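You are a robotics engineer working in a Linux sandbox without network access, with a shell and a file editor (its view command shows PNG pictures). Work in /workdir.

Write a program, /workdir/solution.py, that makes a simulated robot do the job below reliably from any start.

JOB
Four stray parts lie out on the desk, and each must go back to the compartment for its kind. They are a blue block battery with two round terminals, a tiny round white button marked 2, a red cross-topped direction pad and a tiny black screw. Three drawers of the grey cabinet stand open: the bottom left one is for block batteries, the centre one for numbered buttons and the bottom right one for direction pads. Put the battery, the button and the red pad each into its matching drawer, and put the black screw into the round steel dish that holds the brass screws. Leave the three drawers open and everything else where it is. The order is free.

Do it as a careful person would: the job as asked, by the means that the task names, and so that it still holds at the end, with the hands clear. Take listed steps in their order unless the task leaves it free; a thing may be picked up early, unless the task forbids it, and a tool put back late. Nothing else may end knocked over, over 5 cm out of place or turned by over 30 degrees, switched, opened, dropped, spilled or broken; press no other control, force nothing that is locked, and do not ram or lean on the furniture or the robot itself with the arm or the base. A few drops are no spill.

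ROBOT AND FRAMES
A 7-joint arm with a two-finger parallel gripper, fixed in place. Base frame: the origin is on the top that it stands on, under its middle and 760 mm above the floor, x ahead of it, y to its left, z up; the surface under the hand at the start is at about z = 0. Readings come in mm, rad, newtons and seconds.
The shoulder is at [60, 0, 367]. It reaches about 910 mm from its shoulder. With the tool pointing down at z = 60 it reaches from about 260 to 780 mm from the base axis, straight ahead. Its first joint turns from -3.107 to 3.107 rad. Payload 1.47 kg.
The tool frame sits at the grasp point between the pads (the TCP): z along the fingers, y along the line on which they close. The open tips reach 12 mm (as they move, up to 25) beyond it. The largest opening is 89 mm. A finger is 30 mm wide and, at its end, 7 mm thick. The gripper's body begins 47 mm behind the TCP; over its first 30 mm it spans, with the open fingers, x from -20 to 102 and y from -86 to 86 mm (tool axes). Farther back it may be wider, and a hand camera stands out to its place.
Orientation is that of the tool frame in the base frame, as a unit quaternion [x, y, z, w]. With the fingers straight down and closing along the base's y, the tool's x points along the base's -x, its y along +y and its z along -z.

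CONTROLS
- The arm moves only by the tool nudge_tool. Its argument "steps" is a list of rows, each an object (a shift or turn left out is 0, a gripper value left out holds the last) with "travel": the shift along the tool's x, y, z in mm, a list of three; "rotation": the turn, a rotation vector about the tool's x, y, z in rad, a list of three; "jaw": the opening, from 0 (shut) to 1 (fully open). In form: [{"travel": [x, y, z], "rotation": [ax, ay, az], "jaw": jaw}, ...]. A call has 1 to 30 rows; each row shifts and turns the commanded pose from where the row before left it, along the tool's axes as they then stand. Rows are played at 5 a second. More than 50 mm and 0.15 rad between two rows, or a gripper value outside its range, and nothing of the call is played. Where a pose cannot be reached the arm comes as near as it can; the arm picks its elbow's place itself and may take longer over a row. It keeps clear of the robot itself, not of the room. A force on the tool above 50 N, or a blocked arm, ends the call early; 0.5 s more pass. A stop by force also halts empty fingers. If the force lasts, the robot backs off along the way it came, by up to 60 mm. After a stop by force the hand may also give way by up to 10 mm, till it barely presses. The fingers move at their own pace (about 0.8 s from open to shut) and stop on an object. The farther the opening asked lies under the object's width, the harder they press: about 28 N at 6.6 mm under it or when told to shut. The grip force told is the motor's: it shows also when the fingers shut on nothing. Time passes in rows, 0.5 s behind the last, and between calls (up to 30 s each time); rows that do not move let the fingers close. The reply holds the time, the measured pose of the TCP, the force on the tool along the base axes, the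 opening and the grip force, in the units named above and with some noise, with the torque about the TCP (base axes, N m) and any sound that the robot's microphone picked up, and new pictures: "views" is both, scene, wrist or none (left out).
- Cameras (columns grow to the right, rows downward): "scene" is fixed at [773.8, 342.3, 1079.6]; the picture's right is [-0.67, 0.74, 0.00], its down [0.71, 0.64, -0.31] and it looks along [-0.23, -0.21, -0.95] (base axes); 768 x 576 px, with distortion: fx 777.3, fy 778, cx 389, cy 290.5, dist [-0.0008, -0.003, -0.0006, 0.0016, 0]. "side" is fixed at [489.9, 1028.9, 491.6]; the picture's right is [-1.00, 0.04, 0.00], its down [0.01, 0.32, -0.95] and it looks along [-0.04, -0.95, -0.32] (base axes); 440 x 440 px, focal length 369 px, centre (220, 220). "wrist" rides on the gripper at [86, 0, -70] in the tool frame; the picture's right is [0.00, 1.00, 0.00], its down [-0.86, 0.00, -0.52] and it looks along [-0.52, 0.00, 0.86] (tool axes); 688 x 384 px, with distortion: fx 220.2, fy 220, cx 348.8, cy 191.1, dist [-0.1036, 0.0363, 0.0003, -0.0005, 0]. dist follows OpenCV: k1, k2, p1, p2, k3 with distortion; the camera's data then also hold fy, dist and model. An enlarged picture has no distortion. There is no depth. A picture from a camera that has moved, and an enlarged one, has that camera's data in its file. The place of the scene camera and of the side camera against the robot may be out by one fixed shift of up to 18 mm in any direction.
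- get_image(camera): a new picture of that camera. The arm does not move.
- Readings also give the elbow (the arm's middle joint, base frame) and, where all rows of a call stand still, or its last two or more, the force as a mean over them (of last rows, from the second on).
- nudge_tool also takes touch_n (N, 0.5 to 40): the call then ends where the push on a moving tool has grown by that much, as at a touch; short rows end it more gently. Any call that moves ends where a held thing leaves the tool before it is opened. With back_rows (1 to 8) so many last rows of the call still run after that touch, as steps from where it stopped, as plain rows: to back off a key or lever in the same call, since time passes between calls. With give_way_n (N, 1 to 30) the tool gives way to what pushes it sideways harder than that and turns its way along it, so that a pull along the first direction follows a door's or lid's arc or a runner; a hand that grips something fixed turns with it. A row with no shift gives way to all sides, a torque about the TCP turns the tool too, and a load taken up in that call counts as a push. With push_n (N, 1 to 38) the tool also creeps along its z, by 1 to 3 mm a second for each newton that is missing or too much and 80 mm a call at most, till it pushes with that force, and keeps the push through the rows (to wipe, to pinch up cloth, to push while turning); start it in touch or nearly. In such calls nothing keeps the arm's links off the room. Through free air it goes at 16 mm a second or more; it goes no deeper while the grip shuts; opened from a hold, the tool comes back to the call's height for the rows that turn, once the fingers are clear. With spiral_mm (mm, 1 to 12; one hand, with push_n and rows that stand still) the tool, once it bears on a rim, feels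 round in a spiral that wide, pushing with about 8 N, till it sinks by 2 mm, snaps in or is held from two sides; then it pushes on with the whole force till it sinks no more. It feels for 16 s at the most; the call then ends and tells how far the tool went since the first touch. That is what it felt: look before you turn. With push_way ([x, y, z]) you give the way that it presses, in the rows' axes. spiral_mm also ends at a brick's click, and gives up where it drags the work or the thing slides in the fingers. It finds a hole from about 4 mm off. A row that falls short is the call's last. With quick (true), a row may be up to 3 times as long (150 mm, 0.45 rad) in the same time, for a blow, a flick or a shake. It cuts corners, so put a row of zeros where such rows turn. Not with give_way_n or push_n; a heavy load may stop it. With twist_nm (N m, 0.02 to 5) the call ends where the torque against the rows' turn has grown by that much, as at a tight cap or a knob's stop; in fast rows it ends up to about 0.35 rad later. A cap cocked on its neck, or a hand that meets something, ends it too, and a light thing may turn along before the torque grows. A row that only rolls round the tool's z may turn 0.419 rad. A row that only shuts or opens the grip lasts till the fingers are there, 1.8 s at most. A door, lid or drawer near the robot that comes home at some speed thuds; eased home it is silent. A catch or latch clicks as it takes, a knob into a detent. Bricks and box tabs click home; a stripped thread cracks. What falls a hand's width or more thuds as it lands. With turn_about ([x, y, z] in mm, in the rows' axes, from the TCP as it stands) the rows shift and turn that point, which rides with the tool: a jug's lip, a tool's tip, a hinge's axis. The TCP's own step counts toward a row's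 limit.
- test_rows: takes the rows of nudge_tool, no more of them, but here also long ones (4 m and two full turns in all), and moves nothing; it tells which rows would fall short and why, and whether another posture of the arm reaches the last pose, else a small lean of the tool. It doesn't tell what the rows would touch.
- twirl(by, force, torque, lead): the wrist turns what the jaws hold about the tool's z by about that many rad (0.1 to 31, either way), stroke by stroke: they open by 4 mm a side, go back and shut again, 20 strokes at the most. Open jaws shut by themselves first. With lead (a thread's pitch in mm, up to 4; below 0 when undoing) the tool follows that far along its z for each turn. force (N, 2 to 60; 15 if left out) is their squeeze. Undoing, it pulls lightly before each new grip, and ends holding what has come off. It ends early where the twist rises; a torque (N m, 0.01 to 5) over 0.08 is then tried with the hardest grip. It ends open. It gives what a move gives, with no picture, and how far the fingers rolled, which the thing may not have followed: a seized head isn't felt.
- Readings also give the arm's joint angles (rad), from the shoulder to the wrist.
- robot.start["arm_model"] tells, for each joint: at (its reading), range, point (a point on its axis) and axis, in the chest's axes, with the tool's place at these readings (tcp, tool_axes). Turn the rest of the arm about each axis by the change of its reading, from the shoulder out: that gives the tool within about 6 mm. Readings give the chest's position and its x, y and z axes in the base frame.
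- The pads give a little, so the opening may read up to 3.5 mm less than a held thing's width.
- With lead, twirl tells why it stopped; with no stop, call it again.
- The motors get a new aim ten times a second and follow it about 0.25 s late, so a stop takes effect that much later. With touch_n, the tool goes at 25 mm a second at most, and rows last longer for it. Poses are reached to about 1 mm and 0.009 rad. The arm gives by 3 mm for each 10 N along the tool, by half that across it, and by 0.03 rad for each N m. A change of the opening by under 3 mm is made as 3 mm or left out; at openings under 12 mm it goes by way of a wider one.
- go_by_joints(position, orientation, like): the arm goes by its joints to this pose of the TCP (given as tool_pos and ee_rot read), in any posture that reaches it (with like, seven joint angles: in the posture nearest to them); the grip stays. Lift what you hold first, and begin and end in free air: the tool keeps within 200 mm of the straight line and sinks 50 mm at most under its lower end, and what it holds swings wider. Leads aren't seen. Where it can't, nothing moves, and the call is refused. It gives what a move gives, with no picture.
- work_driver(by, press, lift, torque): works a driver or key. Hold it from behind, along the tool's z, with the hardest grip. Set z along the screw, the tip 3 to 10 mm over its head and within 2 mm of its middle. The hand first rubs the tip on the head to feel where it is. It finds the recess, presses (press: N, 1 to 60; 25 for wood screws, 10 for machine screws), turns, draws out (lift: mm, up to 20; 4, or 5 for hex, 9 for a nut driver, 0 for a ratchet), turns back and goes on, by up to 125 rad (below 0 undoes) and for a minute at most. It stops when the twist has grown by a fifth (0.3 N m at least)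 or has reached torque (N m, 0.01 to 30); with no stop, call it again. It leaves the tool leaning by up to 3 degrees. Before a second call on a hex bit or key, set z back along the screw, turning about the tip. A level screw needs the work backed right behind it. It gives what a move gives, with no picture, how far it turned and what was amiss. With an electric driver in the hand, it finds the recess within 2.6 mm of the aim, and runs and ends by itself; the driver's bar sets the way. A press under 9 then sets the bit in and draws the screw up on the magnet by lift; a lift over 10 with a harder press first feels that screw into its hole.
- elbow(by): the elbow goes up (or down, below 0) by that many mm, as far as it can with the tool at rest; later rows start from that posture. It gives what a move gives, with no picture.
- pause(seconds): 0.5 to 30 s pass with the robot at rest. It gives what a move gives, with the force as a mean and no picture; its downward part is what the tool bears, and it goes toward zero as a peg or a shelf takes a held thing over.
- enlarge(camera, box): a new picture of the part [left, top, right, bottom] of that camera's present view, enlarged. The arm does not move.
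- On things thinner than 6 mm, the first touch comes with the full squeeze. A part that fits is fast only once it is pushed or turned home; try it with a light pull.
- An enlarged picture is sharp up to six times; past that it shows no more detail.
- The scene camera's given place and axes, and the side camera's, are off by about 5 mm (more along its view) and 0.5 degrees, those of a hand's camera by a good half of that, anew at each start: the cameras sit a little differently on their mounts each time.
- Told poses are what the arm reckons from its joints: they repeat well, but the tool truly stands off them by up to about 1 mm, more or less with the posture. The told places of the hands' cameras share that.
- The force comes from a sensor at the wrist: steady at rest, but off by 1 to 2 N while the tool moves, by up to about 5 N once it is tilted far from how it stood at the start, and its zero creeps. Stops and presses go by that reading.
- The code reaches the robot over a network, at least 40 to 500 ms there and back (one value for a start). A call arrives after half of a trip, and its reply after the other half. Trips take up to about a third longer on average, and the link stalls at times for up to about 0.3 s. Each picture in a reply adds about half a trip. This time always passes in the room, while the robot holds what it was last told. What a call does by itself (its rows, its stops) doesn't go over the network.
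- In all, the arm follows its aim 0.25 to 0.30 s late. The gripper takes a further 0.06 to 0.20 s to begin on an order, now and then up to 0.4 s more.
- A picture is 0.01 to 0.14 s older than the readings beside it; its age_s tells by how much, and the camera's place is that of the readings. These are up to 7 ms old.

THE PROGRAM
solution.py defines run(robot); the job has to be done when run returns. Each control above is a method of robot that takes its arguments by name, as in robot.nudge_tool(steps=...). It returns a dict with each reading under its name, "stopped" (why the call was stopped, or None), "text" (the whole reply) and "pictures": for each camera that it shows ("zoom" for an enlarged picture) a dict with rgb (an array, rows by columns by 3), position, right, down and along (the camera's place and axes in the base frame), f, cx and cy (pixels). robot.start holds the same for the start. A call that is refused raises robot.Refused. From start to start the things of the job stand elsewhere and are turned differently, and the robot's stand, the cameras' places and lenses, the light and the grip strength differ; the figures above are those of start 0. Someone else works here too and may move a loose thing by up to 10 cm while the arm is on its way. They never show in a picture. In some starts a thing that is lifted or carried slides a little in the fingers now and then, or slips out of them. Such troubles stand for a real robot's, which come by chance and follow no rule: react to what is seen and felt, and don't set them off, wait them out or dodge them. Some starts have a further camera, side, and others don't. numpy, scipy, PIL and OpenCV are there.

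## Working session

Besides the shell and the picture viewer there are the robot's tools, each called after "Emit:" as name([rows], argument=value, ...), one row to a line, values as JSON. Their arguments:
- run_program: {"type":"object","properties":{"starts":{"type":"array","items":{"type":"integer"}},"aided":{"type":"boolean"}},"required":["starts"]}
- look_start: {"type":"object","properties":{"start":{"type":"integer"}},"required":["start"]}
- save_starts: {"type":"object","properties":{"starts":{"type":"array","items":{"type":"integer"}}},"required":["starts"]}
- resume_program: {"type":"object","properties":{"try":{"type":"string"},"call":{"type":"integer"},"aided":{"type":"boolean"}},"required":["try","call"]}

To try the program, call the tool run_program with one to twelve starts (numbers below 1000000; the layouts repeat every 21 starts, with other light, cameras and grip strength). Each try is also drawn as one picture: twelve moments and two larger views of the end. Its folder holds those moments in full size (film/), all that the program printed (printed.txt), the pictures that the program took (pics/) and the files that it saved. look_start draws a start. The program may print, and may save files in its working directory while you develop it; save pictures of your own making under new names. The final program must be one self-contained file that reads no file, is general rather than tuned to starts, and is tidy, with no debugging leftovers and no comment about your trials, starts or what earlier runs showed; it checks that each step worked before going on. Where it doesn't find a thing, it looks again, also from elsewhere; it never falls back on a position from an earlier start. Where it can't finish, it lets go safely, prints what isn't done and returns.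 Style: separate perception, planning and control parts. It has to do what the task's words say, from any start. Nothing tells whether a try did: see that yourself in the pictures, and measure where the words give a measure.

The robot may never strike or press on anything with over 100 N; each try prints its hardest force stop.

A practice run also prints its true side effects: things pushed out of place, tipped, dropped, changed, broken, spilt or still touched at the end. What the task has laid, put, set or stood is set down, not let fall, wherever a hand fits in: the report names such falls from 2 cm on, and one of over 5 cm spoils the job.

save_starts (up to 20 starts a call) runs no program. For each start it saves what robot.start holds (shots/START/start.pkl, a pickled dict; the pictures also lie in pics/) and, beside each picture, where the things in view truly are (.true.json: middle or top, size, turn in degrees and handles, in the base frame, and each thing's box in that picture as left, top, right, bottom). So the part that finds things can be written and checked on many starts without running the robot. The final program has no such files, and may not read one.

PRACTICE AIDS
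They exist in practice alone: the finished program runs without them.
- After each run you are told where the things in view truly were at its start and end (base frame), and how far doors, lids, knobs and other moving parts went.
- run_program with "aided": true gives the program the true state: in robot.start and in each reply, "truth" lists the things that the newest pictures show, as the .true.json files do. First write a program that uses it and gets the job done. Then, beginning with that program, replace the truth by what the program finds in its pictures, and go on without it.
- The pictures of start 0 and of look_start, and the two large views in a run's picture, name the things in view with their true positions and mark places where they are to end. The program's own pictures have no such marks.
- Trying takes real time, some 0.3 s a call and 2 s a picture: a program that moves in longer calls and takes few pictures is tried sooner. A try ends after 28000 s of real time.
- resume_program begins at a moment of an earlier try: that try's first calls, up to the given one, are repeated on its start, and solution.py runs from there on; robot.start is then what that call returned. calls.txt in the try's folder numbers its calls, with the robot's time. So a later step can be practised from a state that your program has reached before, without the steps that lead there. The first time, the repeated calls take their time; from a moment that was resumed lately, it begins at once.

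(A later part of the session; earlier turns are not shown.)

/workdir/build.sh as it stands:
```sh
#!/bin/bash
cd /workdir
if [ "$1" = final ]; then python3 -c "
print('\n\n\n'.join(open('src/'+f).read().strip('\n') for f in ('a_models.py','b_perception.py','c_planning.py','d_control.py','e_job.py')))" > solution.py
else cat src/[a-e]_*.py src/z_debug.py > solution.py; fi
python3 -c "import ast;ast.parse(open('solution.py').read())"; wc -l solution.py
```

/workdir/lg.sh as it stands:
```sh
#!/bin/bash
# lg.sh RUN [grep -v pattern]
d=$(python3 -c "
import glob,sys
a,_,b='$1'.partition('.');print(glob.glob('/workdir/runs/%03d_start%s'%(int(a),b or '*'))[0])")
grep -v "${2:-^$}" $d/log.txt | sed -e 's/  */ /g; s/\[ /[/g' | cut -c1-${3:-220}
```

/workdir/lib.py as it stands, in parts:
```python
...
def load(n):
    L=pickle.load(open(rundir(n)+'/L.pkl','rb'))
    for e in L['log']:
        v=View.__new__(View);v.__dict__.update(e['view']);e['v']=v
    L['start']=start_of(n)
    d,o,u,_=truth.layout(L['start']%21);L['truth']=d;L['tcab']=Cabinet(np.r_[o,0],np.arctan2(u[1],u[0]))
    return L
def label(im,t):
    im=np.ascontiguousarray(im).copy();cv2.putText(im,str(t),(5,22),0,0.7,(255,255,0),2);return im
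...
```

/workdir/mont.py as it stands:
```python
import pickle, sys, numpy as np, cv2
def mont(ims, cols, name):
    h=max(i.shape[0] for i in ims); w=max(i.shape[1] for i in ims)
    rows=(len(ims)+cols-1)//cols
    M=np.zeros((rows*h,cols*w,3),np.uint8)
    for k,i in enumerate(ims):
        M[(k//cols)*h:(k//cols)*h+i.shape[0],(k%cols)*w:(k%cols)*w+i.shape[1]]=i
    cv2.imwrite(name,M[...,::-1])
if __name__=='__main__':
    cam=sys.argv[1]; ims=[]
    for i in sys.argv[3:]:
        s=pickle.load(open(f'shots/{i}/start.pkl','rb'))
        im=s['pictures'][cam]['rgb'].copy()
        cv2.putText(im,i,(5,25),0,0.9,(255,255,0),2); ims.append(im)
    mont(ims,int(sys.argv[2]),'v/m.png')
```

Emit:
run_program(starts=[9,0])

```text
start 9: the program ran to its end; ended at 364 s after 157 calls; force stops 0; side effects: none; picture: runs/029_start9/film.png
truly, at the start (base frame, mm): block battery middle [564.0, 316.0, 24.0], turned -14.0 degrees; face button middle [455.0, 244.0, 5.0], turned 14.0 degrees; middle middle spares cabinet drawer inside top [747.0, 80.0, 89.0], turned -135.0 degrees; red direction pad middle [511.0, 108.0, 4.0], turned 135.0 degrees; bottom right spares cabinet drawer inside top [665.0, -2.0, 12.0], turned -135.0 degrees; screw dish middle [351.0, 80.0, 12.0], turned 43.0 degrees; white cell pack middle [476.0, 22.0, 5.0], turned -132.0 degrees; blue cell pack middle [508.0, -5.0, 5.0], turned -140.0 degrees
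truly, at the end (base frame, mm): block battery middle [801.0, 170.0, 36.0], turned -41.0 degrees; face button middle [723.0, 103.0, 94.0], turned 81.0 degrees; red direction pad middle [650.0, -2.0, 16.0], turned -71.0 degrees; small screw middle [351.0, 79.0, 16.0], turned 156.0 degrees; screw dish middle [351.0, 80.0, 12.0], turned 43.0 degrees; brass screw middle [357.0, 70.0, 16.0], turned -23.0 degrees; brass screw middle [344.0, 91.0, 16.0], turned 97.0 degrees; brass screw middle [334.0, 79.0, 16.0], turned 27.0 degrees; brass screw middle [371.0, 81.0, 16.0], turned -133.0 degrees; white cell pack middle [476.0, 22.0, 5.0], turned -132.0 degrees; blue cell pack middle [508.0, -5.0, 5.0], turned -140.0 degrees; black cell pack middle [541.0, -32.0, 5.0], turned -129.0 degrees; blue pry tool middle [326.0, -156.0, 4.0], turned -128.0 degrees; silver-faced rumble motor middle [233.0, -207.0, 12.0], turned -139.0 degrees; charge key middle [516.0, -185.0, 27.0], slid to -0.0 (shut 0.0, open 2.0); bottom right spares cabinet drawer middle [664.0, 0.0, 30.0], slid to 120.0 (shut 0.0, open 125.0)
truly, parts that move: top right spares cabinet drawer slides from 0 (shut) to 125 (open) mm: 0 at the start, 0 to 0 on the way, 0 at the end; isopropyl alcohol spray trigger turns from 0 (shut) to 20 (open) degrees: -0 at the start, -0 to -0 on the way, -0 at the end; bottom right spares cabinet drawer slides from 0 (shut) to 125 (open) mm: 120 at the start, 120 to 120 on the way, 120 at the end; charge key slides from 0 (shut) to 2 (open) mm: -0 at the start, -0 to -0 on the way, -0 at the end; middle middle spares cabinet drawer slides from 0 (shut) to 125 (open) mm: 120 at the start, 120 to 120 on the way, 120 at the end; store key slides from 0 (shut) to 2 (open) mm: -0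 at the start, -0 to -0 on the way, -0 at the end; bottom left spares cabinet drawer slides from 0 (shut) to 125 (open) mm: 120 at the start, 120 to 120.5 on the way, 120.5 at the end; top left spares cabinet drawer slides from 0 (shut) to 125 (open) mm: 0 at the start, 0 to 0 on the way, 0 at the end
battery: test drop
battery: put away
button: test drop
button: put away
pad: test drop
pad: put away
screw: test drop
screw: put away
all four parts are put away
cpu 63

start 0: the program ran to its end; ended at 660 s after 290 calls; force stops 0; side effects: none; picture: runs/029_start0/film.png
truly, at the start (base frame, mm): block battery middle [570.0, 398.0, 24.0], turned 11.0 degrees; bottom left spares cabinet drawer inside top [864.0, 198.0, 12.0], turned -135.0 degrees; face button middle [454.0, 144.0, 5.0], turned 61.0 degrees; middle middle spares cabinet drawer inside top [782.0, 116.0, 89.0], turned -135.0 degrees; red direction pad middle [591.0, 93.0, 4.0], turned -26.0 degrees; bottom right spares cabinet drawer inside top [700.0, 34.0, 12.0], turned -135.0 degrees; screw dish middle [245.0, 188.0, 12.0], turned 125.0 degrees; repair card middle [431.0, 460.0, 0.0], turned -135.0 degrees; rubber stamp middle [544.0, 573.0, 39.0], turned -135.0 degrees; open ink pad middle [601.0, 488.0, 6.0], turned -135.0 degrees
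truly, at the end (base frame, mm): block battery middle [837.0, 208.0, 20.0], turned -137.0 degrees; bottom left spares cabinet drawer inside top [863.0, 199.0, 12.0], turned -135.0 degrees; face button middle [778.0, 117.0, 94.0], turned -60.0 degrees; middle middle spares cabinet drawer inside top [782.0, 116.0, 89.0], turned -135.0 degrees; red direction pad middle [681.0, 56.0, 17.0], turned -52.0 degrees; bottom right spares cabinet drawer inside top [700.0, 34.0, 12.0], turned -135.0 degrees; small screw middle [242.0, 190.0, 16.0], turned -163.0 degrees; screw dish middle [245.0, 188.0, 12.0], turned 125.0 degrees; brass screw middle [255.0, 192.0, 16.0], turned 59.0 degrees; brass screw middle [232.0, 182.0, 16.0], turned 179.0 degrees; brass screw middle [246.0, 207.0, 16.0], turned -51.0 degrees; brass screw middle [244.0, 170.0, 16.0], turned 109.0 degrees; white cell pack middle [511.0, 57.0, 5.0], turned -132.0 degrees; repair card middle [431.0, 460.0, 0.0], turned -135.0 degrees; blue pry tool middle [362.0, -121.0, 4.0], turned -128.0 degrees; blue cell pack middle [544.0, 31.0, 5.0], turned -140.0 degrees
truly, parts that move: isopropyl alcohol spray trigger turns from 0 (shut) to 20 (open) degrees: -0 at the start, -0 to -0 on the way, -0 at the end; charge key slides from 0 (shut) to 2 (open) mm: -0 at the start, -0 to -0 on the way, -0 at the end; store key slides from 0 (shut) to 2 (open) mm: -0 at the start, -0 to -0 on the way, -0 at the end; top right spares cabinet drawer slides from 0 (shut) to 125 (open) mm: 0 at the start, 0 to 0 on the way, 0 at the end; bottom right spares cabinet drawer slides from 0 (shut) to 125 (open) mm: 120 at the start, 120 to 120 on the way, 120 at the end; middle middle spares cabinet drawer slides from 0 (shut)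 to 125 (open) mm: 120 at the start, 120 to 120 on the way, 120 at the end; bottom left spares cabinet drawer slides from 0 (shut) to 125 (open) mm: 120 at the start, 120 to 121.3 on the way, 121.3 at the end; top left spares cabinet drawer slides from 0 (shut) to 125 (open) mm: 0 at the start, 0 to 0 on the way, 0 at the end
battery: test drop
battery: put away
button: the fingers closed to 0.0 mm instead of 10 mm
button: the part slipped out of the fingers
button: the part slipped out of the fingers
button: test drop
button: put away
pad: the part slipped out of the fingers
pad: the part slipped out of the fingers
pad: test drop
pad: put away
screw: test drop
screw: put away
all four parts are put away
cpu 120
```

```bash
cd /workdir && for s in 9 0; do ./lg.sh 29.$s 'xxxx' 75 | grep -A2 -B1 "test drop" | cut -c1-62; done; ./build.sh
```

```text
 #56 nudge 1 [33.4 -103.3 86.1] w 32.3 F [-0.2 0.1 0.3] q [0.4
PRINT battery: test drop
 #57 nudge 6 [45.3 -102.9 141.7] w 32.3 F [0.1 -0.1 0.2] q [0.
 #58 nudge 8 [44.8 -103. 221. ] w 32.3 F [0.1 -0.1 0.2] q [0.5
--
 #88 nudge 1 [29.4 0.9 127.7] w 17.2 F [0.2 -0.3 0. ] q [-0. 1
PRINT button: test drop
 #89 nudge 8 [29.4 1.5 207.9] w 17.2 F [0. -0.2 0. ] q [-0. 0.
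 #90 nudge 3 [29.4 1.8 219.5] w 17.2 F [-0.1 -0.3 0.1] q [-0. 
--
 #119 nudge 1 [15.1 123.1 53. ] w 31.9 F [0.2 -0.2 0.2] q [-0.
PRINT pad: test drop
 #120 nudge 8 [38.5 121.8 129.1] w 31.9 F [0. -0.1 0. ] q [-0.
 #121 nudge 14 [38.2 121.4 299.3] w 31.9 F [0.2 -0.3 0. ] q [-
--
 #150 nudge 1 [280.8 279.8 43.8] w 12.8 F [0.1 -0.1 0.4] q [0.
PRINT screw: test drop
 #151 nudge 6 [275.2 289.4 98.4] w 12.8 F [0.1 -0.2 0.1] q [0.
 #152 nudge 1 [275. 289.5 98.2] w 88.4 F [0. -0.2 0.5] q [0.2 
 #59 nudge 1 [67.9 -100.7 88.1] w 33.7 F [-0.3 0.1 0.7] q [0.8
PRINT battery: test drop
 #60 nudge 8 [139.1 -97.4 125.5] w 33.7 F [-0.3 0.2 0.8] q [1.
 #61 nudge 6 [137.9 -97.5 185.2] w 33.7 F [0. 0.1 0.4] q [1.2 
--
 #169 nudge 1 [1.3 3. 129. ] w 16.4 F [0.1 0.4 -0.2] q [-0. 1.
PRINT button: test drop
 #170 nudge 8 [27.1 -0.3 204.1] w 16.4 F [0.1 0.5 -0.3] q [-0.
 #171 nudge 6 [26. -0.4 266.1] w 16.4 F [0.3 0.3 0. ] q [0. 0.
--
 #251 nudge 1 [27.4 117.6 47.7] w 31.7 F [-0.2 0.3 -0.3] q [-0
PRINT pad: test drop
 #252 nudge 8 [34.7 123.6 127.3] w 31.7 F [-0.1 0.6 -0.3] q [-
 #253 nudge 8 [33.7 123.6 207.6] w 31.7 F [-0.2 0.7 -0.4] q [-
--
 #283 nudge 1 [432.1 327.6 44. ] w 12.8 F [0. 0.5 -0.6] q [0.8
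PRINT screw: test drop
 #284 nudge 8 [432. 328. 123.8] w 12.8 F [0. 0.4 -0.7] q [1. -
 #285 nudge 14 [432.6 327.1 294.3] w 12.8 F [0.3 0.1 -0.9] q [
2177 solution.py
```

Emit:
run_program(starts=[52,54,56,57,60,61,62,100])

```text
start 52: the program ran to its end; ended at 371 s after 149 calls; force stops 0; side effects: none; picture: runs/030_start52/film.png
truly, at the start (base frame, mm): block battery middle [637.0, 328.0, 24.0], turned 162.0 degrees; face button middle [414.0, 293.0, 5.0], turned -1.0 degrees; red direction pad middle [450.0, 144.0, 4.0], turned -175.0 degrees; bottom right spares cabinet drawer inside top [630.0, 34.0, 12.0], turned -135.0 degrees; screw dish middle [286.0, 283.0, 12.0], turned 39.0 degrees; white cell pack middle [441.0, 57.0, 5.0], turned -132.0 degrees; blue cell pack middle [473.0, 31.0, 5.0], turned -140.0 degrees; black cell pack middle [506.0, 4.0, 5.0], turned -129.0 degrees; top right spares cabinet drawer middle [713.0, -50.0, 184.0], slid to 0.0 (shut 0.0, open 125.0); middle middle spares cabinet drawer middle [711.0, 117.0, 107.0], slid to 120.0 (shut 0.0, open 125.0); bottom right spares cabinet drawer middle [629.0, 35.0, 30.0], slid to 120.0 (shut 0.0, open 125.0); isopropyl alcohol spray trigger middle [482.0, -260.0, 180.0], turned to -0.0 degrees (shut 0.0, open 20.0); blue pry tool middle [291.0, -121.0, 4.0], turned -128.0 degrees; charge key middle [481.0, -150.0, 27.0], slid to -0.0 (shut 0.0, open 2.0)
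truly, at the end (base frame, mm): block battery middle [753.0, 201.0, 36.0], turned 134.0 degrees; face button middle [688.0, 140.0, 94.0], turned 74.0 degrees; red direction pad middle [616.0, 49.0, 16.0], turned -58.0 degrees; small screw middle [285.0, 287.0, 16.0], turned -143.0 degrees; screw dish middle [286.0, 283.0, 12.0], turned 39.0 degrees; brass screw middle [279.0, 295.0, 16.0], turned 93.0 degrees; brass screw middle [305.0, 283.0, 16.0], turned -137.0 degrees; brass screw middle [290.0, 273.0, 16.0], turned -27.0 degrees; brass screw middle [268.0, 283.0, 16.0], turned 23.0 degrees; repair card middle [361.0, 460.0, 0.0], turned -135.0 degrees; white cell pack middle [441.0, 57.0, 5.0], turned -132.0 degrees; open ink pad middle [530.0, 488.0, 6.0], turned -135.0 degrees; rubber stamp middle [474.0, 573.0, 39.0], turned -135.0 degrees; blue cell pack middle [473.0, 31.0, 5.0], turned -140.0 degrees; black cell pack middle [506.0, 4.0, 5.0], turned -129.0 degrees; blue pry tool middle [291.0, -121.0, 4.0], turned -128.0 degrees
truly, parts that move: top right spares cabinet drawer slides from 0 (shut) to 125 (open) mm: 0 at the start, 0 to 0 on the way, 0 at the end; middle middle spares cabinet drawer slides from 0 (shut) to 125 (open) mm: 120 at the start, 120 to 121.8 on the way, 121.8 at the end; bottom right spares cabinet drawer slides from 0 (shut) to 125 (open) mm: 120 at the start, 120 to 120 on the way, 120 at the end; isopropyl alcohol spray trigger turns from 0 (shut) to 20 (open) degrees: -0 at the start, -0 to -0 on the way, -0 at the end; charge key slides from 0 (shut) to 2 (open) mm: -0 at the start, -0 to -0 on the way, -0 at the end; middle right spares cabinet drawer slides from 0 (shut) to 125 (open) mm: 0 at the start, 0 to 0 on the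 way, 0 at the end; store key slides from 0 (shut) to 2 (open) mm: -0 at the start, -0 to -0 on the way, -0 at the end; bottom left spares cabinet drawer slides from 0 (shut) to 125 (open) mm: 120 at the start, 120 to 120.1 on the way, 120.1 at the end
battery: put away
button: put away
pad: put away
screw: put away
all four parts are put away
cpu 73

start 54: the program ran to its end; ended at 545 s after 232 calls; force stops 0; side effects: none; picture: runs/030_start54/film.png
truly, at the start (base frame, mm): block battery middle [141.0, 451.0, 24.0], turned -65.0 degrees; bottom left spares cabinet drawer inside top [472.0, 401.0, 12.0], turned -90.0 degrees; middle middle spares cabinet drawer inside top [472.0, 285.0, 89.0], turned -90.0 degrees; red direction pad middle [293.0, 167.0, 4.0], turned -141.0 degrees; bottom right spares cabinet drawer inside top [472.0, 169.0, 12.0], turned -90.0 degrees; screw dish middle [61.0, -249.0, 12.0], turned -89.0 degrees
truly, at the end (base frame, mm): block battery middle [441.0, 376.0, 36.0], turned -178.0 degrees; bottom left spares cabinet drawer inside top [472.0, 401.0, 12.0], turned -90.0 degrees; face button middle [447.0, 283.0, 94.0], turned -109.0 degrees; middle middle spares cabinet drawer inside top [472.0, 285.0, 89.0], turned -90.0 degrees; red direction pad middle [457.0, 166.0, 16.0], turned 41.0 degrees; bottom right spares cabinet drawer inside top [472.0, 169.0, 12.0], turned -90.0 degrees; small screw middle [60.0, -259.0, 16.0], turned 10.0 degrees; screw dish middle [61.0, -249.0, 12.0], turned -89.0 degrees; brass screw middle [49.0, -264.0, 16.0], turned 95.0 degrees; brass screw middle [50.0, -246.0, 16.0], turned -155.0 degrees; brass screw middle [74.0, -251.0, 16.0], turned -35.0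 degrees; brass screw middle [72.0, -235.0, 16.0], turned -105.0 degrees; black precision screwdriver middle [247.0, -387.0, 9.0], turned 161.0 degrees; grey-faced rumble motor middle [288.0, -332.0, 12.0], turned -86.0 degrees; pouch battery middle [297.0, -305.0, 13.0], turned -62.0 degrees; right motor lead middle [301.0, -346.0, 32.0]
truly, parts that move: middle middle spares cabinet drawer slides from 0 (shut) to 125 (open) mm: 120 at the start, 120 to 120 on the way, 120 at the end; bottom left spares cabinet drawer slides from 0 (shut) to 125 (open) mm: 120 at the start, 120 to 120 on the way, 120 at the end; top right spares cabinet drawer slides from 0 (shut) to 125 (open) mm: 0 at the start, 0 to 0 on the way, 0 at the end; top middle spares cabinet drawer slides from 0 (shut) to 125 (open) mm: 0 at the start, 0 to 0 on the way, 0 at the end; middle right spares cabinet drawer slides from 0 (shut) to 125 (open) mm: 0 at the start, 0 to 0 on the way, 0 at the end; bottom right spares cabinet drawer slides from 0 (shut) to 125 (open) mm: 120 at the start, 120 to 120 on the way, 120 at the end; top left spares cabinet drawer slides from 0 (shut) to 125 (open) mm: 0 at the start, 0 to 0 on the way, 0 at the end; isopropyl alcohol spray trigger turns from 0 (shut) to 20 (open) degrees: -0 at the start, -0 to -0 on the way, -0 at the end
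battery: put away
button: the fingers closed to 0.0 mm instead of 10 mm
button: put away
pad: put away
screw: put away
all four parts are put away
cpu 105

start 56: the program ran to its end; ended at 563 s after 252 calls; force stops 0; side effects: none; picture: runs/030_start56/film.png
truly, at the start (base frame, mm): block battery middle [667.0, 113.0, 24.0], turned 13.0 degrees; bottom left spares cabinet drawer inside top [829.0, 162.0, 12.0], turned -135.0 degrees; face button middle [381.0, 165.0, 5.0], turned 26.0 degrees; middle middle spares cabinet drawer inside top [747.0, 80.0, 89.0], turned -135.0 degrees; red direction pad middle [494.0, 127.0, 4.0], turned -18.0 degrees; bottom right spares cabinet drawer inside top [665.0, -2.0, 12.0], turned -135.0 degrees; screw dish middle [177.0, 139.0, 12.0], turned -108.0 degrees; blue spare shell middle [648.0, -167.0, 620.0], turned -135.0 degrees; black spare shell middle [783.0, -33.0, 620.0], turned -135.0 degrees; soda crystals tub middle [501.0, -317.0, 664.0], turned -135.0 degrees
truly, at the end (base frame, mm): block battery middle [787.0, 169.0, 36.0], turned 36.0 degrees; bottom left spares cabinet drawer inside top [829.0, 163.0, 12.0], turned -135.0 degrees; face button middle [718.0, 107.0, 94.0], turned 129.0 degrees; middle middle spares cabinet drawer inside top [749.0, 79.0, 89.0], turned -135.0 degrees; red direction pad middle [642.0, 19.0, 17.0], turned 56.0 degrees; bottom right spares cabinet drawer inside top [665.0, -2.0, 12.0], turned -135.0 degrees; small screw middle [185.0, 147.0, 16.0], turned -111.0 degrees; screw dish middle [177.0, 139.0, 12.0], turned -108.0 degrees; brass screw middle [193.0, 149.0, 16.0], turned -124.0 degrees; brass screw middle [189.0, 133.0, 16.0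], turned -54.0 degrees; brass screw middle [168.0, 145.0, 16.0], turned -174.0 degrees; brass screw middle [161.0, 129.0, 16.0], turned 76.0 degrees; repair card middle [396.0, 424.0, 0.0], turned -135.0 degrees; white cell pack middle [476.0, 22.0, 5.0], turned -132.0 degrees; blue cell pack middle [508.0, -5.0, 5.0], turned -140.0 degrees; blue pry tool middle [326.0, -156.0, 4.0], turned -128.0 degrees
truly, parts that move: top right spares cabinet drawer slides from 0 (shut) to 125 (open) mm: 0 at the start, 0 to 0 on the way, 0 at the end; bottom right spares cabinet drawer slides from 0 (shut) to 125 (open) mm: 120 at the start, 120 to 120 on the way, 120 at the end; isopropyl alcohol spray trigger turns from 0 (shut) to 20 (open) degrees: -0 at the start, -0 to -0 on the way, -0 at the end; charge key slides from 0 (shut) to 2 (open) mm: -0 at the start, -0 to -0 on the way, -0 at the end; middle middle spares cabinet drawer slides from 0 (shut) to 125 (open) mm: 120 at the start, 12.1 to 120 on the way, 117.5 at the end; bottom left spares cabinet drawer slides from 0 (shut) to 125 (open) mm: 120 at the start, 120 to 120.5 on the way, 120.5 at the end; top left spares cabinet drawer slides from 0 (shut) to 125 (open) mm: 0 at the start, 0 to 0 on the way, 0 at the end; left trigger turns from 0 (shut) to 18 (open) degrees: -0 at the start, -0 to -0 on the way, -0 at the end
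battery: it cannot be carried straight from where it lies
battery: put away
button: the part slipped out of the fingers
button: put away
pad: put away
screw: put away
all four parts are put away
cpu 118

start 57: the program ran to its end; ended at 382 s after 156 calls; force stops 0; side effects: none; picture: runs/030_start57/film.png
truly, at the start (base frame, mm): block battery middle [430.0, 211.0, 24.0], turned 102.0 degrees; face button middle [398.0, 237.0, 5.0], turned -79.0 degrees; red direction pad middle [513.0, 107.0, 4.0], turned -69.0 degrees; bottom right spares cabinet drawer inside top [665.0, -2.0, 12.0], turned -135.0 degrees; screw dish middle [299.0, 55.0, 12.0], turned -53.0 degrees; isopropyl alcohol spray trigger middle [517.0, -295.0, 180.0], turned to -0.0 degrees (shut 0.0, open 20.0); blue spare shell middle [648.0, -167.0, 620.0], turned -135.0 degrees; soda crystals tub middle [501.0, -317.0, 664.0], turned -135.0 degrees; top right spares cabinet drawer middle [749.0, -85.0, 184.0], slid to 0.0 (shut 0.0, open 125.0); cell charger plug middle [678.0, -296.0, 140.0], turned -135.0 degrees; charge key middle [516.0, -185.0, 27.0], slid to -0.0 (shut 0.0, open 2.0); isopropyl alcohol spray middle [539.0, -317.0, 112.0], turned -45.0 degrees; store key middle [535.0, -204.0, 27.0], slid to -0.0 (shut 0.0, open 2.0); cell charger middle [562.0, -180.0, 29.0], turned -135.0 degrees; black spare shell middle [783.0, -33.0, 620.0], turned -135.0 degrees; middle right spares cabinet drawer middle [749.0, -85.0, 107.0], slid to 0.0 (shut 0.0, open 125.0)
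truly, at the end (base frame, mm): block battery middle [696.0, 221.0, 9.0], turned 128.0 degrees; face button middle [716.0, 109.0, 94.0], turned 6.0 degrees; red direction pad middle [659.0, -14.0, 16.0], turned 74.0 degrees; bottom right spares cabinet drawer inside top [665.0, -2.0, 12.0], turned -135.0 degrees; small screw middle [299.0, 52.0, 16.0], turned -174.0 degrees; screw dish middle [299.0, 55.0, 12.0], turned -53.0 degrees; brass screw middle [298.0, 35.0, 16.0], turned 131.0 degrees; brass screw middle [289.0, 50.0, 16.0], turned -119.0 degrees; brass screw middle [311.0, 61.0, 16.0], turned 1.0 degrees; brass screw middle [300.0, 72.0, 16.0], turned -69.0 degrees; white cell pack middle [476.0, 22.0, 5.0], turned -132.0 degrees; blue pry tool middle [326.0, -156.0, 4.0], turned -128.0 degrees; blue cell pack middle [508.0, -5.0, 5.0], turned -140.0 degrees; silver-faced rumble motor middle [233.0, -207.0, 12.0], turned -139.0 degrees; black cell pack middle [541.0, -32.0, 5.0], turned -129.0 degrees; pouch battery middle [207.0, -214.0, 13.0], turned -107.0 degrees
truly, parts that move: isopropyl alcohol spray trigger turns from 0 (shut) to 20 (open) degrees: -0 at the start, -0 to -0 on the way, -0 at the end; top right spares cabinet drawer slides from 0 (shut) to 125 (open) mm: 0 at the start, 0 to 0 on the way, 0 at the end; charge key slides from 0 (shut) to 2 (open) mm: -0 at the start, -0 to -0 on the way, -0 at the end; store key slides from 0 (shut) to 2 (open) mm: -0 at the start, -0 to -0 on the way, -0 at the end; middle right spares cabinet drawer slides from 0 (shut) to 125 (open) mm: 0 at the start, 0 to 0 on the way, 0 at the end; left trigger turns from 0 (shut) to 18 (open) degrees: -0 at the start, -0 to -0 on the way, -0 at the end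; bottom right spares cabinet drawer slides from 0 (shut) to 125 (open) mm: 120 at the start, 120 to 120 on the way, 120 at the end; middle middle spares cabinet drawer slides from 0 (shut) to 125 (open) mm: 120 at the start, 120 to 120 on the way, 120 at the end
battery: the part slipped out of the fingers
battery: put away
button: put away
pad: put away
screw: put away
all four parts are put away
cpu 73

start 60: the program ran to its end; ended at 3508 s after 1599 calls; force stops 0; side effects: spare battery was dropped, not set down; block battery was let fall 6 cm into its place; picture: runs/030_start60/film.png
truly, at the start (base frame, mm): block battery middle [689.0, 17.0, 24.0], turned -74.0 degrees; face button middle [498.0, 161.0, 5.0], turned 136.0 degrees; middle middle spares cabinet drawer inside top [712.0, 45.0, 89.0], turned -135.0 degrees; red direction pad middle [460.0, 61.0, 4.0], turned 39.0 degrees; bottom right spares cabinet drawer inside top [630.0, -37.0, 12.0], turned -135.0 degrees; screw dish middle [279.0, 184.0, 12.0], turned -56.0 degrees; white cell pack middle [441.0, -13.0, 5.0], turned -132.0 degrees; blue cell pack middle [473.0, -40.0, 5.0], turned -140.0 degrees
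truly, at the end (base frame, mm): block battery middle [641.0, 52.0, 24.0], turned -48.0 degrees; face button middle [694.0, 56.0, 94.0], turned -139.0 degrees; middle middle spares cabinet drawer inside top [712.0, 45.0, 89.0], turned -135.0 degrees; red direction pad middle [637.0, -51.0, 16.0], turned -152.0 degrees; bottom right spares cabinet drawer inside top [630.0, -37.0, 12.0], turned -135.0 degrees; screw dish middle [279.0, 184.0, 12.0], turned -56.0 degrees; white cell pack middle [441.0, -13.0, 5.0], turned -132.0 degrees; repair card middle [361.0, 389.0, 0.0], turned -135.0 degrees; middle middle spares cabinet drawer middle [710.0, 46.0, 107.0], slid to 120.3 (shut 0.0, open 125.0)
truly, parts that move: top right spares cabinet drawer slides from 0 (shut) to 125 (open) mm: 0 at the start, 0 to 0 on the way, 0 at the end; middle middle spares cabinet drawer slides from 0 (shut) to 125 (open) mm: 120 at the start, 9.9 to 122.2 on the way, 120.3 at the end; bottom right spares cabinet drawer slides from 0 (shut) to 125 (open) mm: 120 at the start, 11.1 to 120 on the way, 119.8 at the end; middle right spares cabinet drawer slides from 0 (shut) to 125 (open) mm: 0 at the start, 0 to 0 on the way, 0 at the end; charge key slides from 0 (shut) to 2 (open) mm: -0 at the start, -0 to -0 on the way, -0 at the end; isopropyl alcohol spray trigger turns from 0 (shut) to 20 (open) degrees: -0 at the start, -0 to -0 on the way, -0 at the end; top middle spares cabinet drawer slides from 0 (shut) to 125 (open) mm: 0 at the start, 0 to 0 on the way, 0 at the end; bottom left spares cabinet drawer slides from 0 (shut) to 125 (open) mm: 120 at the start, 120 to 120 on the way, 120 at the end
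battery: it cannot be carried straight from where it lies
battery: the part slipped out of the fingers
battery: it cannot be carried straight from where it lies
battery: the arm did not get where it was sent
battery: it cannot be carried straight from where it lies
drawer: the fingers closed to 0.0 mm instead of 65 mm
battery: no clear way leads to a drawer's handle
battery: it cannot be carried straight from where it lies
battery: no clear way leads to a drawer's handle
battery: it cannot be carried straight from where it lies
battery: no clear way leads to a drawer's handle
battery: it cannot be carried straight from where it lies
battery: no clear way leads to a drawer's handle
battery: it cannot be carried straight from where it lies
battery: no clear way leads to a drawer's handle
battery: it cannot be carried straight from where it lies
battery: no clear way leads to a drawer's handle
button: put away
pad: put away
screw: the part slipped out of the fingers
screw: it was not found
screw: it was not found
screw: it was not found
screw: it was not found
screw: it was not found
screw: it was not found
screw: it was not found
not done: battery, screw
cpu 631

start 61: the program ran to its end; ended at 461 s after 173 calls; force stops 0; side effects: none; picture: runs/030_start61/film.png
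truly, at the start (base frame, mm): block battery middle [539.0, 327.0, 24.0], turned 111.0 degrees; bottom left spares cabinet drawer inside top [794.0, 127.0, 12.0], turned -135.0 degrees; face button middle [344.0, 170.0, 5.0], turned 43.0 degrees; middle middle spares cabinet drawer inside top [712.0, 45.0, 89.0], turned -135.0 degrees; red direction pad middle [471.0, 54.0, 4.0], turned 78.0 degrees; bottom right spares cabinet drawer inside top [630.0, -37.0, 12.0], turned -135.0 degrees; screw dish middle [262.0, 89.0, 12.0], turned 68.0 degrees; soda crystals tub middle [465.0, -352.0, 664.0], turned -135.0 degrees; isopropyl alcohol spray trigger middle [482.0, -330.0, 180.0], turned to -0.0 degrees (shut 0.0, open 20.0)
truly, at the end (base frame, mm): block battery middle [812.0, 124.0, 36.0], turned -41.0 degrees; bottom left spares cabinet drawer inside top [794.0, 127.0, 12.0], turned -135.0 degrees; face button middle [689.0, 66.0, 94.0], turned 130.0 degrees; middle middle spares cabinet drawer inside top [712.0, 45.0, 89.0], turned -135.0 degrees; red direction pad middle [625.0, -43.0, 16.0], turned -137.0 degrees; bottom right spares cabinet drawer inside top [630.0, -37.0, 12.0], turned -135.0 degrees; small screw middle [272.0, 89.0, 16.0], turned -110.0 degrees; screw dish middle [262.0, 89.0, 12.0], turned 68.0 degrees; brass screw middle [278.0, 98.0, 16.0], turned -108.0 degrees; brass screw middle [270.0, 83.0, 16.0], turned 2.0 degrees; brass screw middle [250.0, 96.0, 16.0], turned 122.0 degrees; brass screw middle [246.0, 80.0, 16.0], turned 52.0 degrees; white cell pack middle [441.0, -13.0, 5.0], turned -132.0 degrees; blue cell pack middle [473.0, -40.0, 5.0], turned -140.0 degrees; black cell pack middle [506.0, -67.0, 5.0], turned -129.0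 degrees; blue pry tool middle [291.0, -191.0, 4.0], turned -128.0 degrees
truly, parts that move: isopropyl alcohol spray trigger turns from 0 (shut) to 20 (open) degrees: -0 at the start, -0 to -0 on the way, -0 at the end; top right spares cabinet drawer slides from 0 (shut) to 125 (open) mm: 0 at the start, 0 to 0 on the way, 0 at the end; middle middle spares cabinet drawer slides from 0 (shut) to 125 (open) mm: 120 at the start, 120 to 120 on the way, 120 at the end; bottom right spares cabinet drawer slides from 0 (shut) to 125 (open) mm: 120 at the start, 120 to 120 on the way, 120 at the end; bottom left spares cabinet drawer slides from 0 (shut) to 125 (open) mm: 120 at the start, 119.8 to 120 on the way, 119.8 at the end; top left spares cabinet drawer slides from 0 (shut) to 125 (open) mm: 0 at the start, 0 to 0 on the way, 0 at the end; charge key slides from 0 (shut) to 2 (open) mm: -0 at the start, -0 to -0 on the way, -0 at the end; top middle spares cabinet drawer slides from 0 (shut) to 125 (open) mm: 0 at the start, 0 to 0 on the way, 0 at the end
battery: put away
button: put away
pad: put away
screw: put away
all four parts are put away
cpu 82

start 62: the program ran to its end; ended at 370 s after 153 calls; force stops 0; side effects: none; picture: runs/030_start62/film.png
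truly, at the start (base frame, mm): block battery middle [474.0, 349.0, 24.0], turned -89.0 degrees; bottom left spares cabinet drawer inside top [829.0, 233.0, 12.0], turned -135.0 degrees; face button middle [392.0, 178.0, 5.0], turned 84.0 degrees; middle middle spares cabinet drawer inside top [747.0, 151.0, 89.0], turned -135.0 degrees; red direction pad middle [472.0, 173.0, 4.0], turned -137.0 degrees; bottom right spares cabinet drawer inside top [665.0, 69.0, 12.0], turned -135.0 degrees; screw dish middle [221.0, 140.0, 12.0], turned -172.0 degrees; isopropyl alcohol spray trigger middle [517.0, -224.0, 180.0], turned to -0.0 degrees (shut 0.0, open 20.0); left trigger middle [287.0, -195.0, 40.0], turned to -0.0 degrees (shut 0.0, open 18.0); isopropyl alcohol spray middle [539.0, -246.0, 112.0], turned -45.0 degrees; controller rear shell middle [369.0, -173.0, 12.0], turned -93.0 degrees; blue pry tool middle [326.0, -85.0, 4.0], turned -128.0 degrees; left bumper button middle [279.0, -202.0, 23.0], slid to -0.0 (shut 0.0, open 1.0); charge key middle [516.0, -114.0, 27.0], slid to -0.0 (shut 0.0, open 2.0); pad tester plug middle [543.0, -359.0, 140.0], turned -135.0 degrees; opened game controller middle [226.0, -185.0, 32.0], turned -152.0 degrees
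truly, at the end (base frame, mm): block battery middle [781.0, 252.0, 36.0], turned -141.0 degrees; bottom left spares cabinet drawer inside top [829.0, 233.0, 12.0], turned -135.0 degrees; face button middle [725.0, 169.0, 94.0], turned 161.0 degrees; middle middle spares cabinet drawer inside top [747.0, 151.0, 89.0], turned -135.0 degrees; red direction pad middle [668.0, 75.0, 16.0], turned -25.0 degrees; bottom right spares cabinet drawer inside top [665.0, 69.0, 12.0], turned -135.0 degrees; small screw middle [213.0, 129.0, 16.0], turned 128.0 degrees; screw dish middle [221.0, 140.0, 12.0], turned -172.0 degrees; brass screw middle [236.0, 131.0, 16.0], turned 172.0 degrees; brass screw middle [222.0, 151.0, 16.0], turned 122.0 degrees; brass screw middle [220.0, 126.0, 16.0], turned -118.0 degrees; brass screw middle [204.0, 150.0, 16.0], turned 12.0 degrees; white cell pack middle [476.0, 93.0, 5.0], turned -132.0 degrees; blue cell pack middle [508.0, 66.0, 5.0], turned -140.0 degrees; blue pry tool middle [326.0, -85.0, 4.0], turned -128.0 degrees; black cell pack middle [541.0, 39.0, 5.0], turned -129.0 degrees
truly, parts that move: isopropyl alcohol spray trigger turns from 0 (shut) to 20 (open) degrees: -0 at the start, -0 to -0 on the way, -0 at the end; left trigger turns from 0 (shut) to 18 (open) degrees: -0 at the start, -0 to -0 on the way, -0 at the end; left bumper button slides from 0 (shut) to 1 (open) mm: -0 at the start, -0 to -0 on the way, -0 at the end; charge key slides from 0 (shut) to 2 (open) mm: -0 at the start, -0 to -0 on the way, -0 at the end; top right spares cabinet drawer slides from 0 (shut) to 125 (open) mm: 0 at the start, 0 to 0 on the way, 0 at the end; bottom right spares cabinet drawer slides from 0 (shut) to 125 (open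) mm: 120 at the start, 120 to 120 on the way, 120 at the end; store key slides from 0 (shut) to 2 (open) mm: -0 at the start, -0 to -0 on the way, -0 at the end; middle middle spares cabinet drawer slides from 0 (shut) to 125 (open) mm: 120 at the start, 120 to 120 on the way, 120 at the end
battery: put away
button: put away
pad: put away
screw: put away
all four parts are put away
cpu 67

start 100: the program ran to its end; ended at 633 s after 258 calls; force stops 0; side effects: none; picture: runs/030_start100/film.png
truly, at the start (base frame, mm): block battery middle [258.0, 455.0, 24.0], turned 55.0 degrees; bottom left spares cabinet drawer inside top [471.0, 401.0, 12.0], turned -90.0 degrees; face button middle [203.0, 104.0, 5.0], turned -158.0 degrees; middle middle spares cabinet drawer inside top [471.0, 285.0, 89.0], turned -90.0 degrees; red direction pad middle [254.0, 115.0, 4.0], turned 171.0 degrees; bottom right spares cabinet drawer inside top [471.0, 169.0, 12.0], turned -90.0 degrees; screw dish middle [114.0, -232.0, 12.0], turned -15.0 degrees; face button middle [431.0, 307.0, 94.0], turned -90.0 degrees; middle middle spares cabinet drawer middle [470.0, 285.0, 107.0], slid to 120.0 (shut 0.0, open 125.0); face button middle [471.0, 307.0, 94.0], turned -90.0 degrees; face button middle [471.0, 263.0, 94.0], turned -90.0 degrees; top left spares cabinet drawer middle [590.0, 401.0, 184.0], slid to 0.0 (shut 0.0, open 125.0)
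truly, at the end (base frame, mm): block battery middle [434.0, 377.0, 36.0], turned -90.0 degrees; bottom left spares cabinet drawer inside top [473.0, 401.0, 12.0], turned -90.0 degrees; face button middle [458.0, 290.0, 94.0], turned -45.0 degrees; middle middle spares cabinet drawer inside top [471.0, 285.0, 89.0], turned -90.0 degrees; red direction pad middle [448.0, 180.0, 20.0], turned 36.0 degrees; bottom right spares cabinet drawer inside top [472.0, 169.0, 12.0], turned -90.0 degrees; small screw middle [115.0, -239.0, 16.0], turned -179.0 degrees; screw dish middle [114.0, -232.0, 12.0], turned -15.0 degrees; brass screw middle [125.0, -248.0, 16.0], turned 169.0 degrees; brass screw middle [109.0, -242.0, 16.0], turned -81.0 degrees; brass screw middle [120.0, -220.0, 16.0], turned 39.0 degrees; brass screw middle [103.0, -218.0, 16.0], turned -31.0 degrees; grey-faced rumble motor middle [289.0, -332.0, 12.0], turned -86.0 degrees; pouch battery middle [297.0, -305.0, 13.0], turned -62.0 degrees; right motor lead middle [301.0, -346.0, 32.0]; black precision screwdriver middle [247.0, -387.0, 9.0], turned 161.0 degrees
truly, parts that move: middle middle spares cabinet drawer slides from 0 (shut) to 125 (open) mm: 120 at the start, 120 to 120 on the way, 120 at the end; top left spares cabinet drawer slides from 0 (shut) to 125 (open) mm: 0 at the start, 0 to 0 on the way, 0 at the end; top middle spares cabinet drawer slides from 0 (shut) to 125 (open) mm: 0 at the start, 0 to 0 on the way, 0 at the end; bottom left spares cabinet drawer slides from 0 (shut) to 125 (open) mm: 120 at the start, 118.5 to 120 on the way, 118.5 at the end; top right spares cabinet drawer slides from 0 (shut) to 125 (open) mm: 0 at the start, 0 to 0 on the way, 0 at the end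; middle right spares cabinet drawer slides from 0 (shut) to 125 (open) mm: 0 at the start, 0 to 0 on the way, 0 at the end; bottom right spares cabinet drawer slides from 0 (shut) to 125 (open) mm: 120 at the start, 120 to 120 on the way, 120 at the end; isopropyl alcohol spray trigger turns from 0 (shut) to 20 (open) degrees: -0 at the start, -0 to -0 on the way, -0 at the end
battery: put away
button: the part slipped out of the fingers
button: put away
pad: the fingers closed to 0.0 mm instead of 25 mm
pad: put away
screw: put away
all four parts are put away
cpu 105
```

```bash
cd /workdir && ./lg.sh 30.57 'xxxx' 230 | awk '/LOOK.*look_into/{p=1} /PRINT battery: put/{exit} p' | sed -E 's/ q \[[^]]*\]//' | cut -c1-200 | head -40; python3 - <<'E'
from lib import *
L=load('30.57')
ii=[i for i,e in enumerate(L['log']) if e['tag'] in('look_into','retake')][:2]
mont([label(L['log'][i]['v'].rgb,i) for i in ii],2,'v/m.png')
E
```

```text
LOOK 10 look_into f 387 eye [27. -109. 276.] [11. -1. 9.]
 measure_push -1.00 0.2s
 fit_cabinet [Cab([747.1 79. ] 135.01), 0.73] 0.3s
 #39 nudge 5 [101.8 6.9 195.6] w 88.9 F [0.1 0.2 0. ] 
 #40 nudge 15 [358.3 202.5 138.4] w 88.9 F [-0.1 0.3 0. ] 
LOOK 11 inspect f 498 eye [315. 136. 209.] [13. -0. 1.]
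 find_parts [Part(battery [429.9 209. ] yaw 103 h 45 q 1.00)] 0.2s
 #43 nudge 12 [336.3 173.8 391.2] w 88.9 F [-0.2 0.4 -0.1] 
 #44 go_by 0 [335. 173.4 390.1] w 88.9 F [-0.3 0.2 0. ] 
 straighten None 0.8s
 #45 nudge 3 [334.8 174.5 390.2] w 88.9 F [0. 0.3 -0.1] 
 #46 go_by 0 [335.3 173.5 390.2] w 88.9 F [-0.1 0.3 0.1] 
 straighten None 0.8s
 #48 nudge 24 [334.7 174. 389.4] w 88.9 F [-0.1 0.3 -0.2] 
 #49 nudge 9 [335.8 173.5 390.6] w 88.9 F [0. 0.1 0. ] 
 plan_transfer [Rel(b19 o0 w 18 gtilt -35 gcost 3 at [-6. -132. 40.] [11. 1. -39.] drop 19 h 5 sink 8 cost 17), Route([[336, 174, 391], [274, 145, 164], [280, 155, 109]]), Route([[311, 135, 55], [311,
 #51 nudge 1 [335.7 173.5 390.8] w 33.1 F [0. 0.1 0. ] 
 #52 nudge 11 [273.5 145.5 163.9] w 33.1 F [0.2 0.3 0.4] 
 #53 nudge 5 [279.8 155.4 108.5] w 33.1 F [0.2 0.1 0.1] 
LOOK 12 look_again f 709 eye [191. 214. 119.] [-77. -0. -35.]
 find_parts [Part(battery [427.9 210.8] yaw 103 h 45 q 1.00)] 0.3s
 look_again Part(battery [427.9 210.8] yaw 103 h 45 q 1.00) 0.4s
 #55 nudge 10 4.0 [309.2 137.5 61.6] w 33.1 F [0.2 -0.1 0. ] 
 #56 nudge 8 2.5 [312.9 135.2 55.6] w 33.1 F [0.3 0.2 0. ] 
 #57 nudge 1 [312.6 136.2 55.6] w 17.6 F [0.1 0. 0. ] 
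 #58 nudge 5 [312.4 135.8 88.2] w 17.6 F [0.2 0. -0.4] 
 #59 nudge 22 [278.8 109.2 103.1] w 17.6 F [0.2 0.2 -0.5] 
 #60 nudge 22 [246.1 80.6 119. ] w 17.6 F [0.3 0.2 -0.4] 
 #61 nudge 22 [176.9 -30.7 134.3] w 17.6 F [0. 0.6 -0.7] 
 #62 nudge 22 [119.1 -124.1 146.7] w 0.0 F [-0.2 0.6 -0.5] stopped in row 17: the held thing left the tool; the commanded pose is now the measured on 
PRINT battery: the part slipped out of the fingers
 #63 nudge 1 [119.1 -124.2 147.1] w 88.9 F [-0.1 0.3 -0.3] 
 #65 nudge 4 [119.1 -124.5 179. ] w 88.9 F [-0.3 0.2 -0.1] 
 #66 nudge 5 [148.9 -60.6 179. ] w 88.9 F [-0.2 0.1 0. ] 
 #67 nudge 20 [106.4 -56. 186.6] w 88.9 F [0. 0.4 -0.3] 
 #68 nudge 20 [65.3 -52.7 194.5] w 88.9 F [-0.2 0.3 0.1] 
LOOK 13 retake f 388 eye [27. -109. 275.] [11. -1. 9.]
 measure_push 5.00 0.2s
 newcomer_area 419.62 0.0s
```

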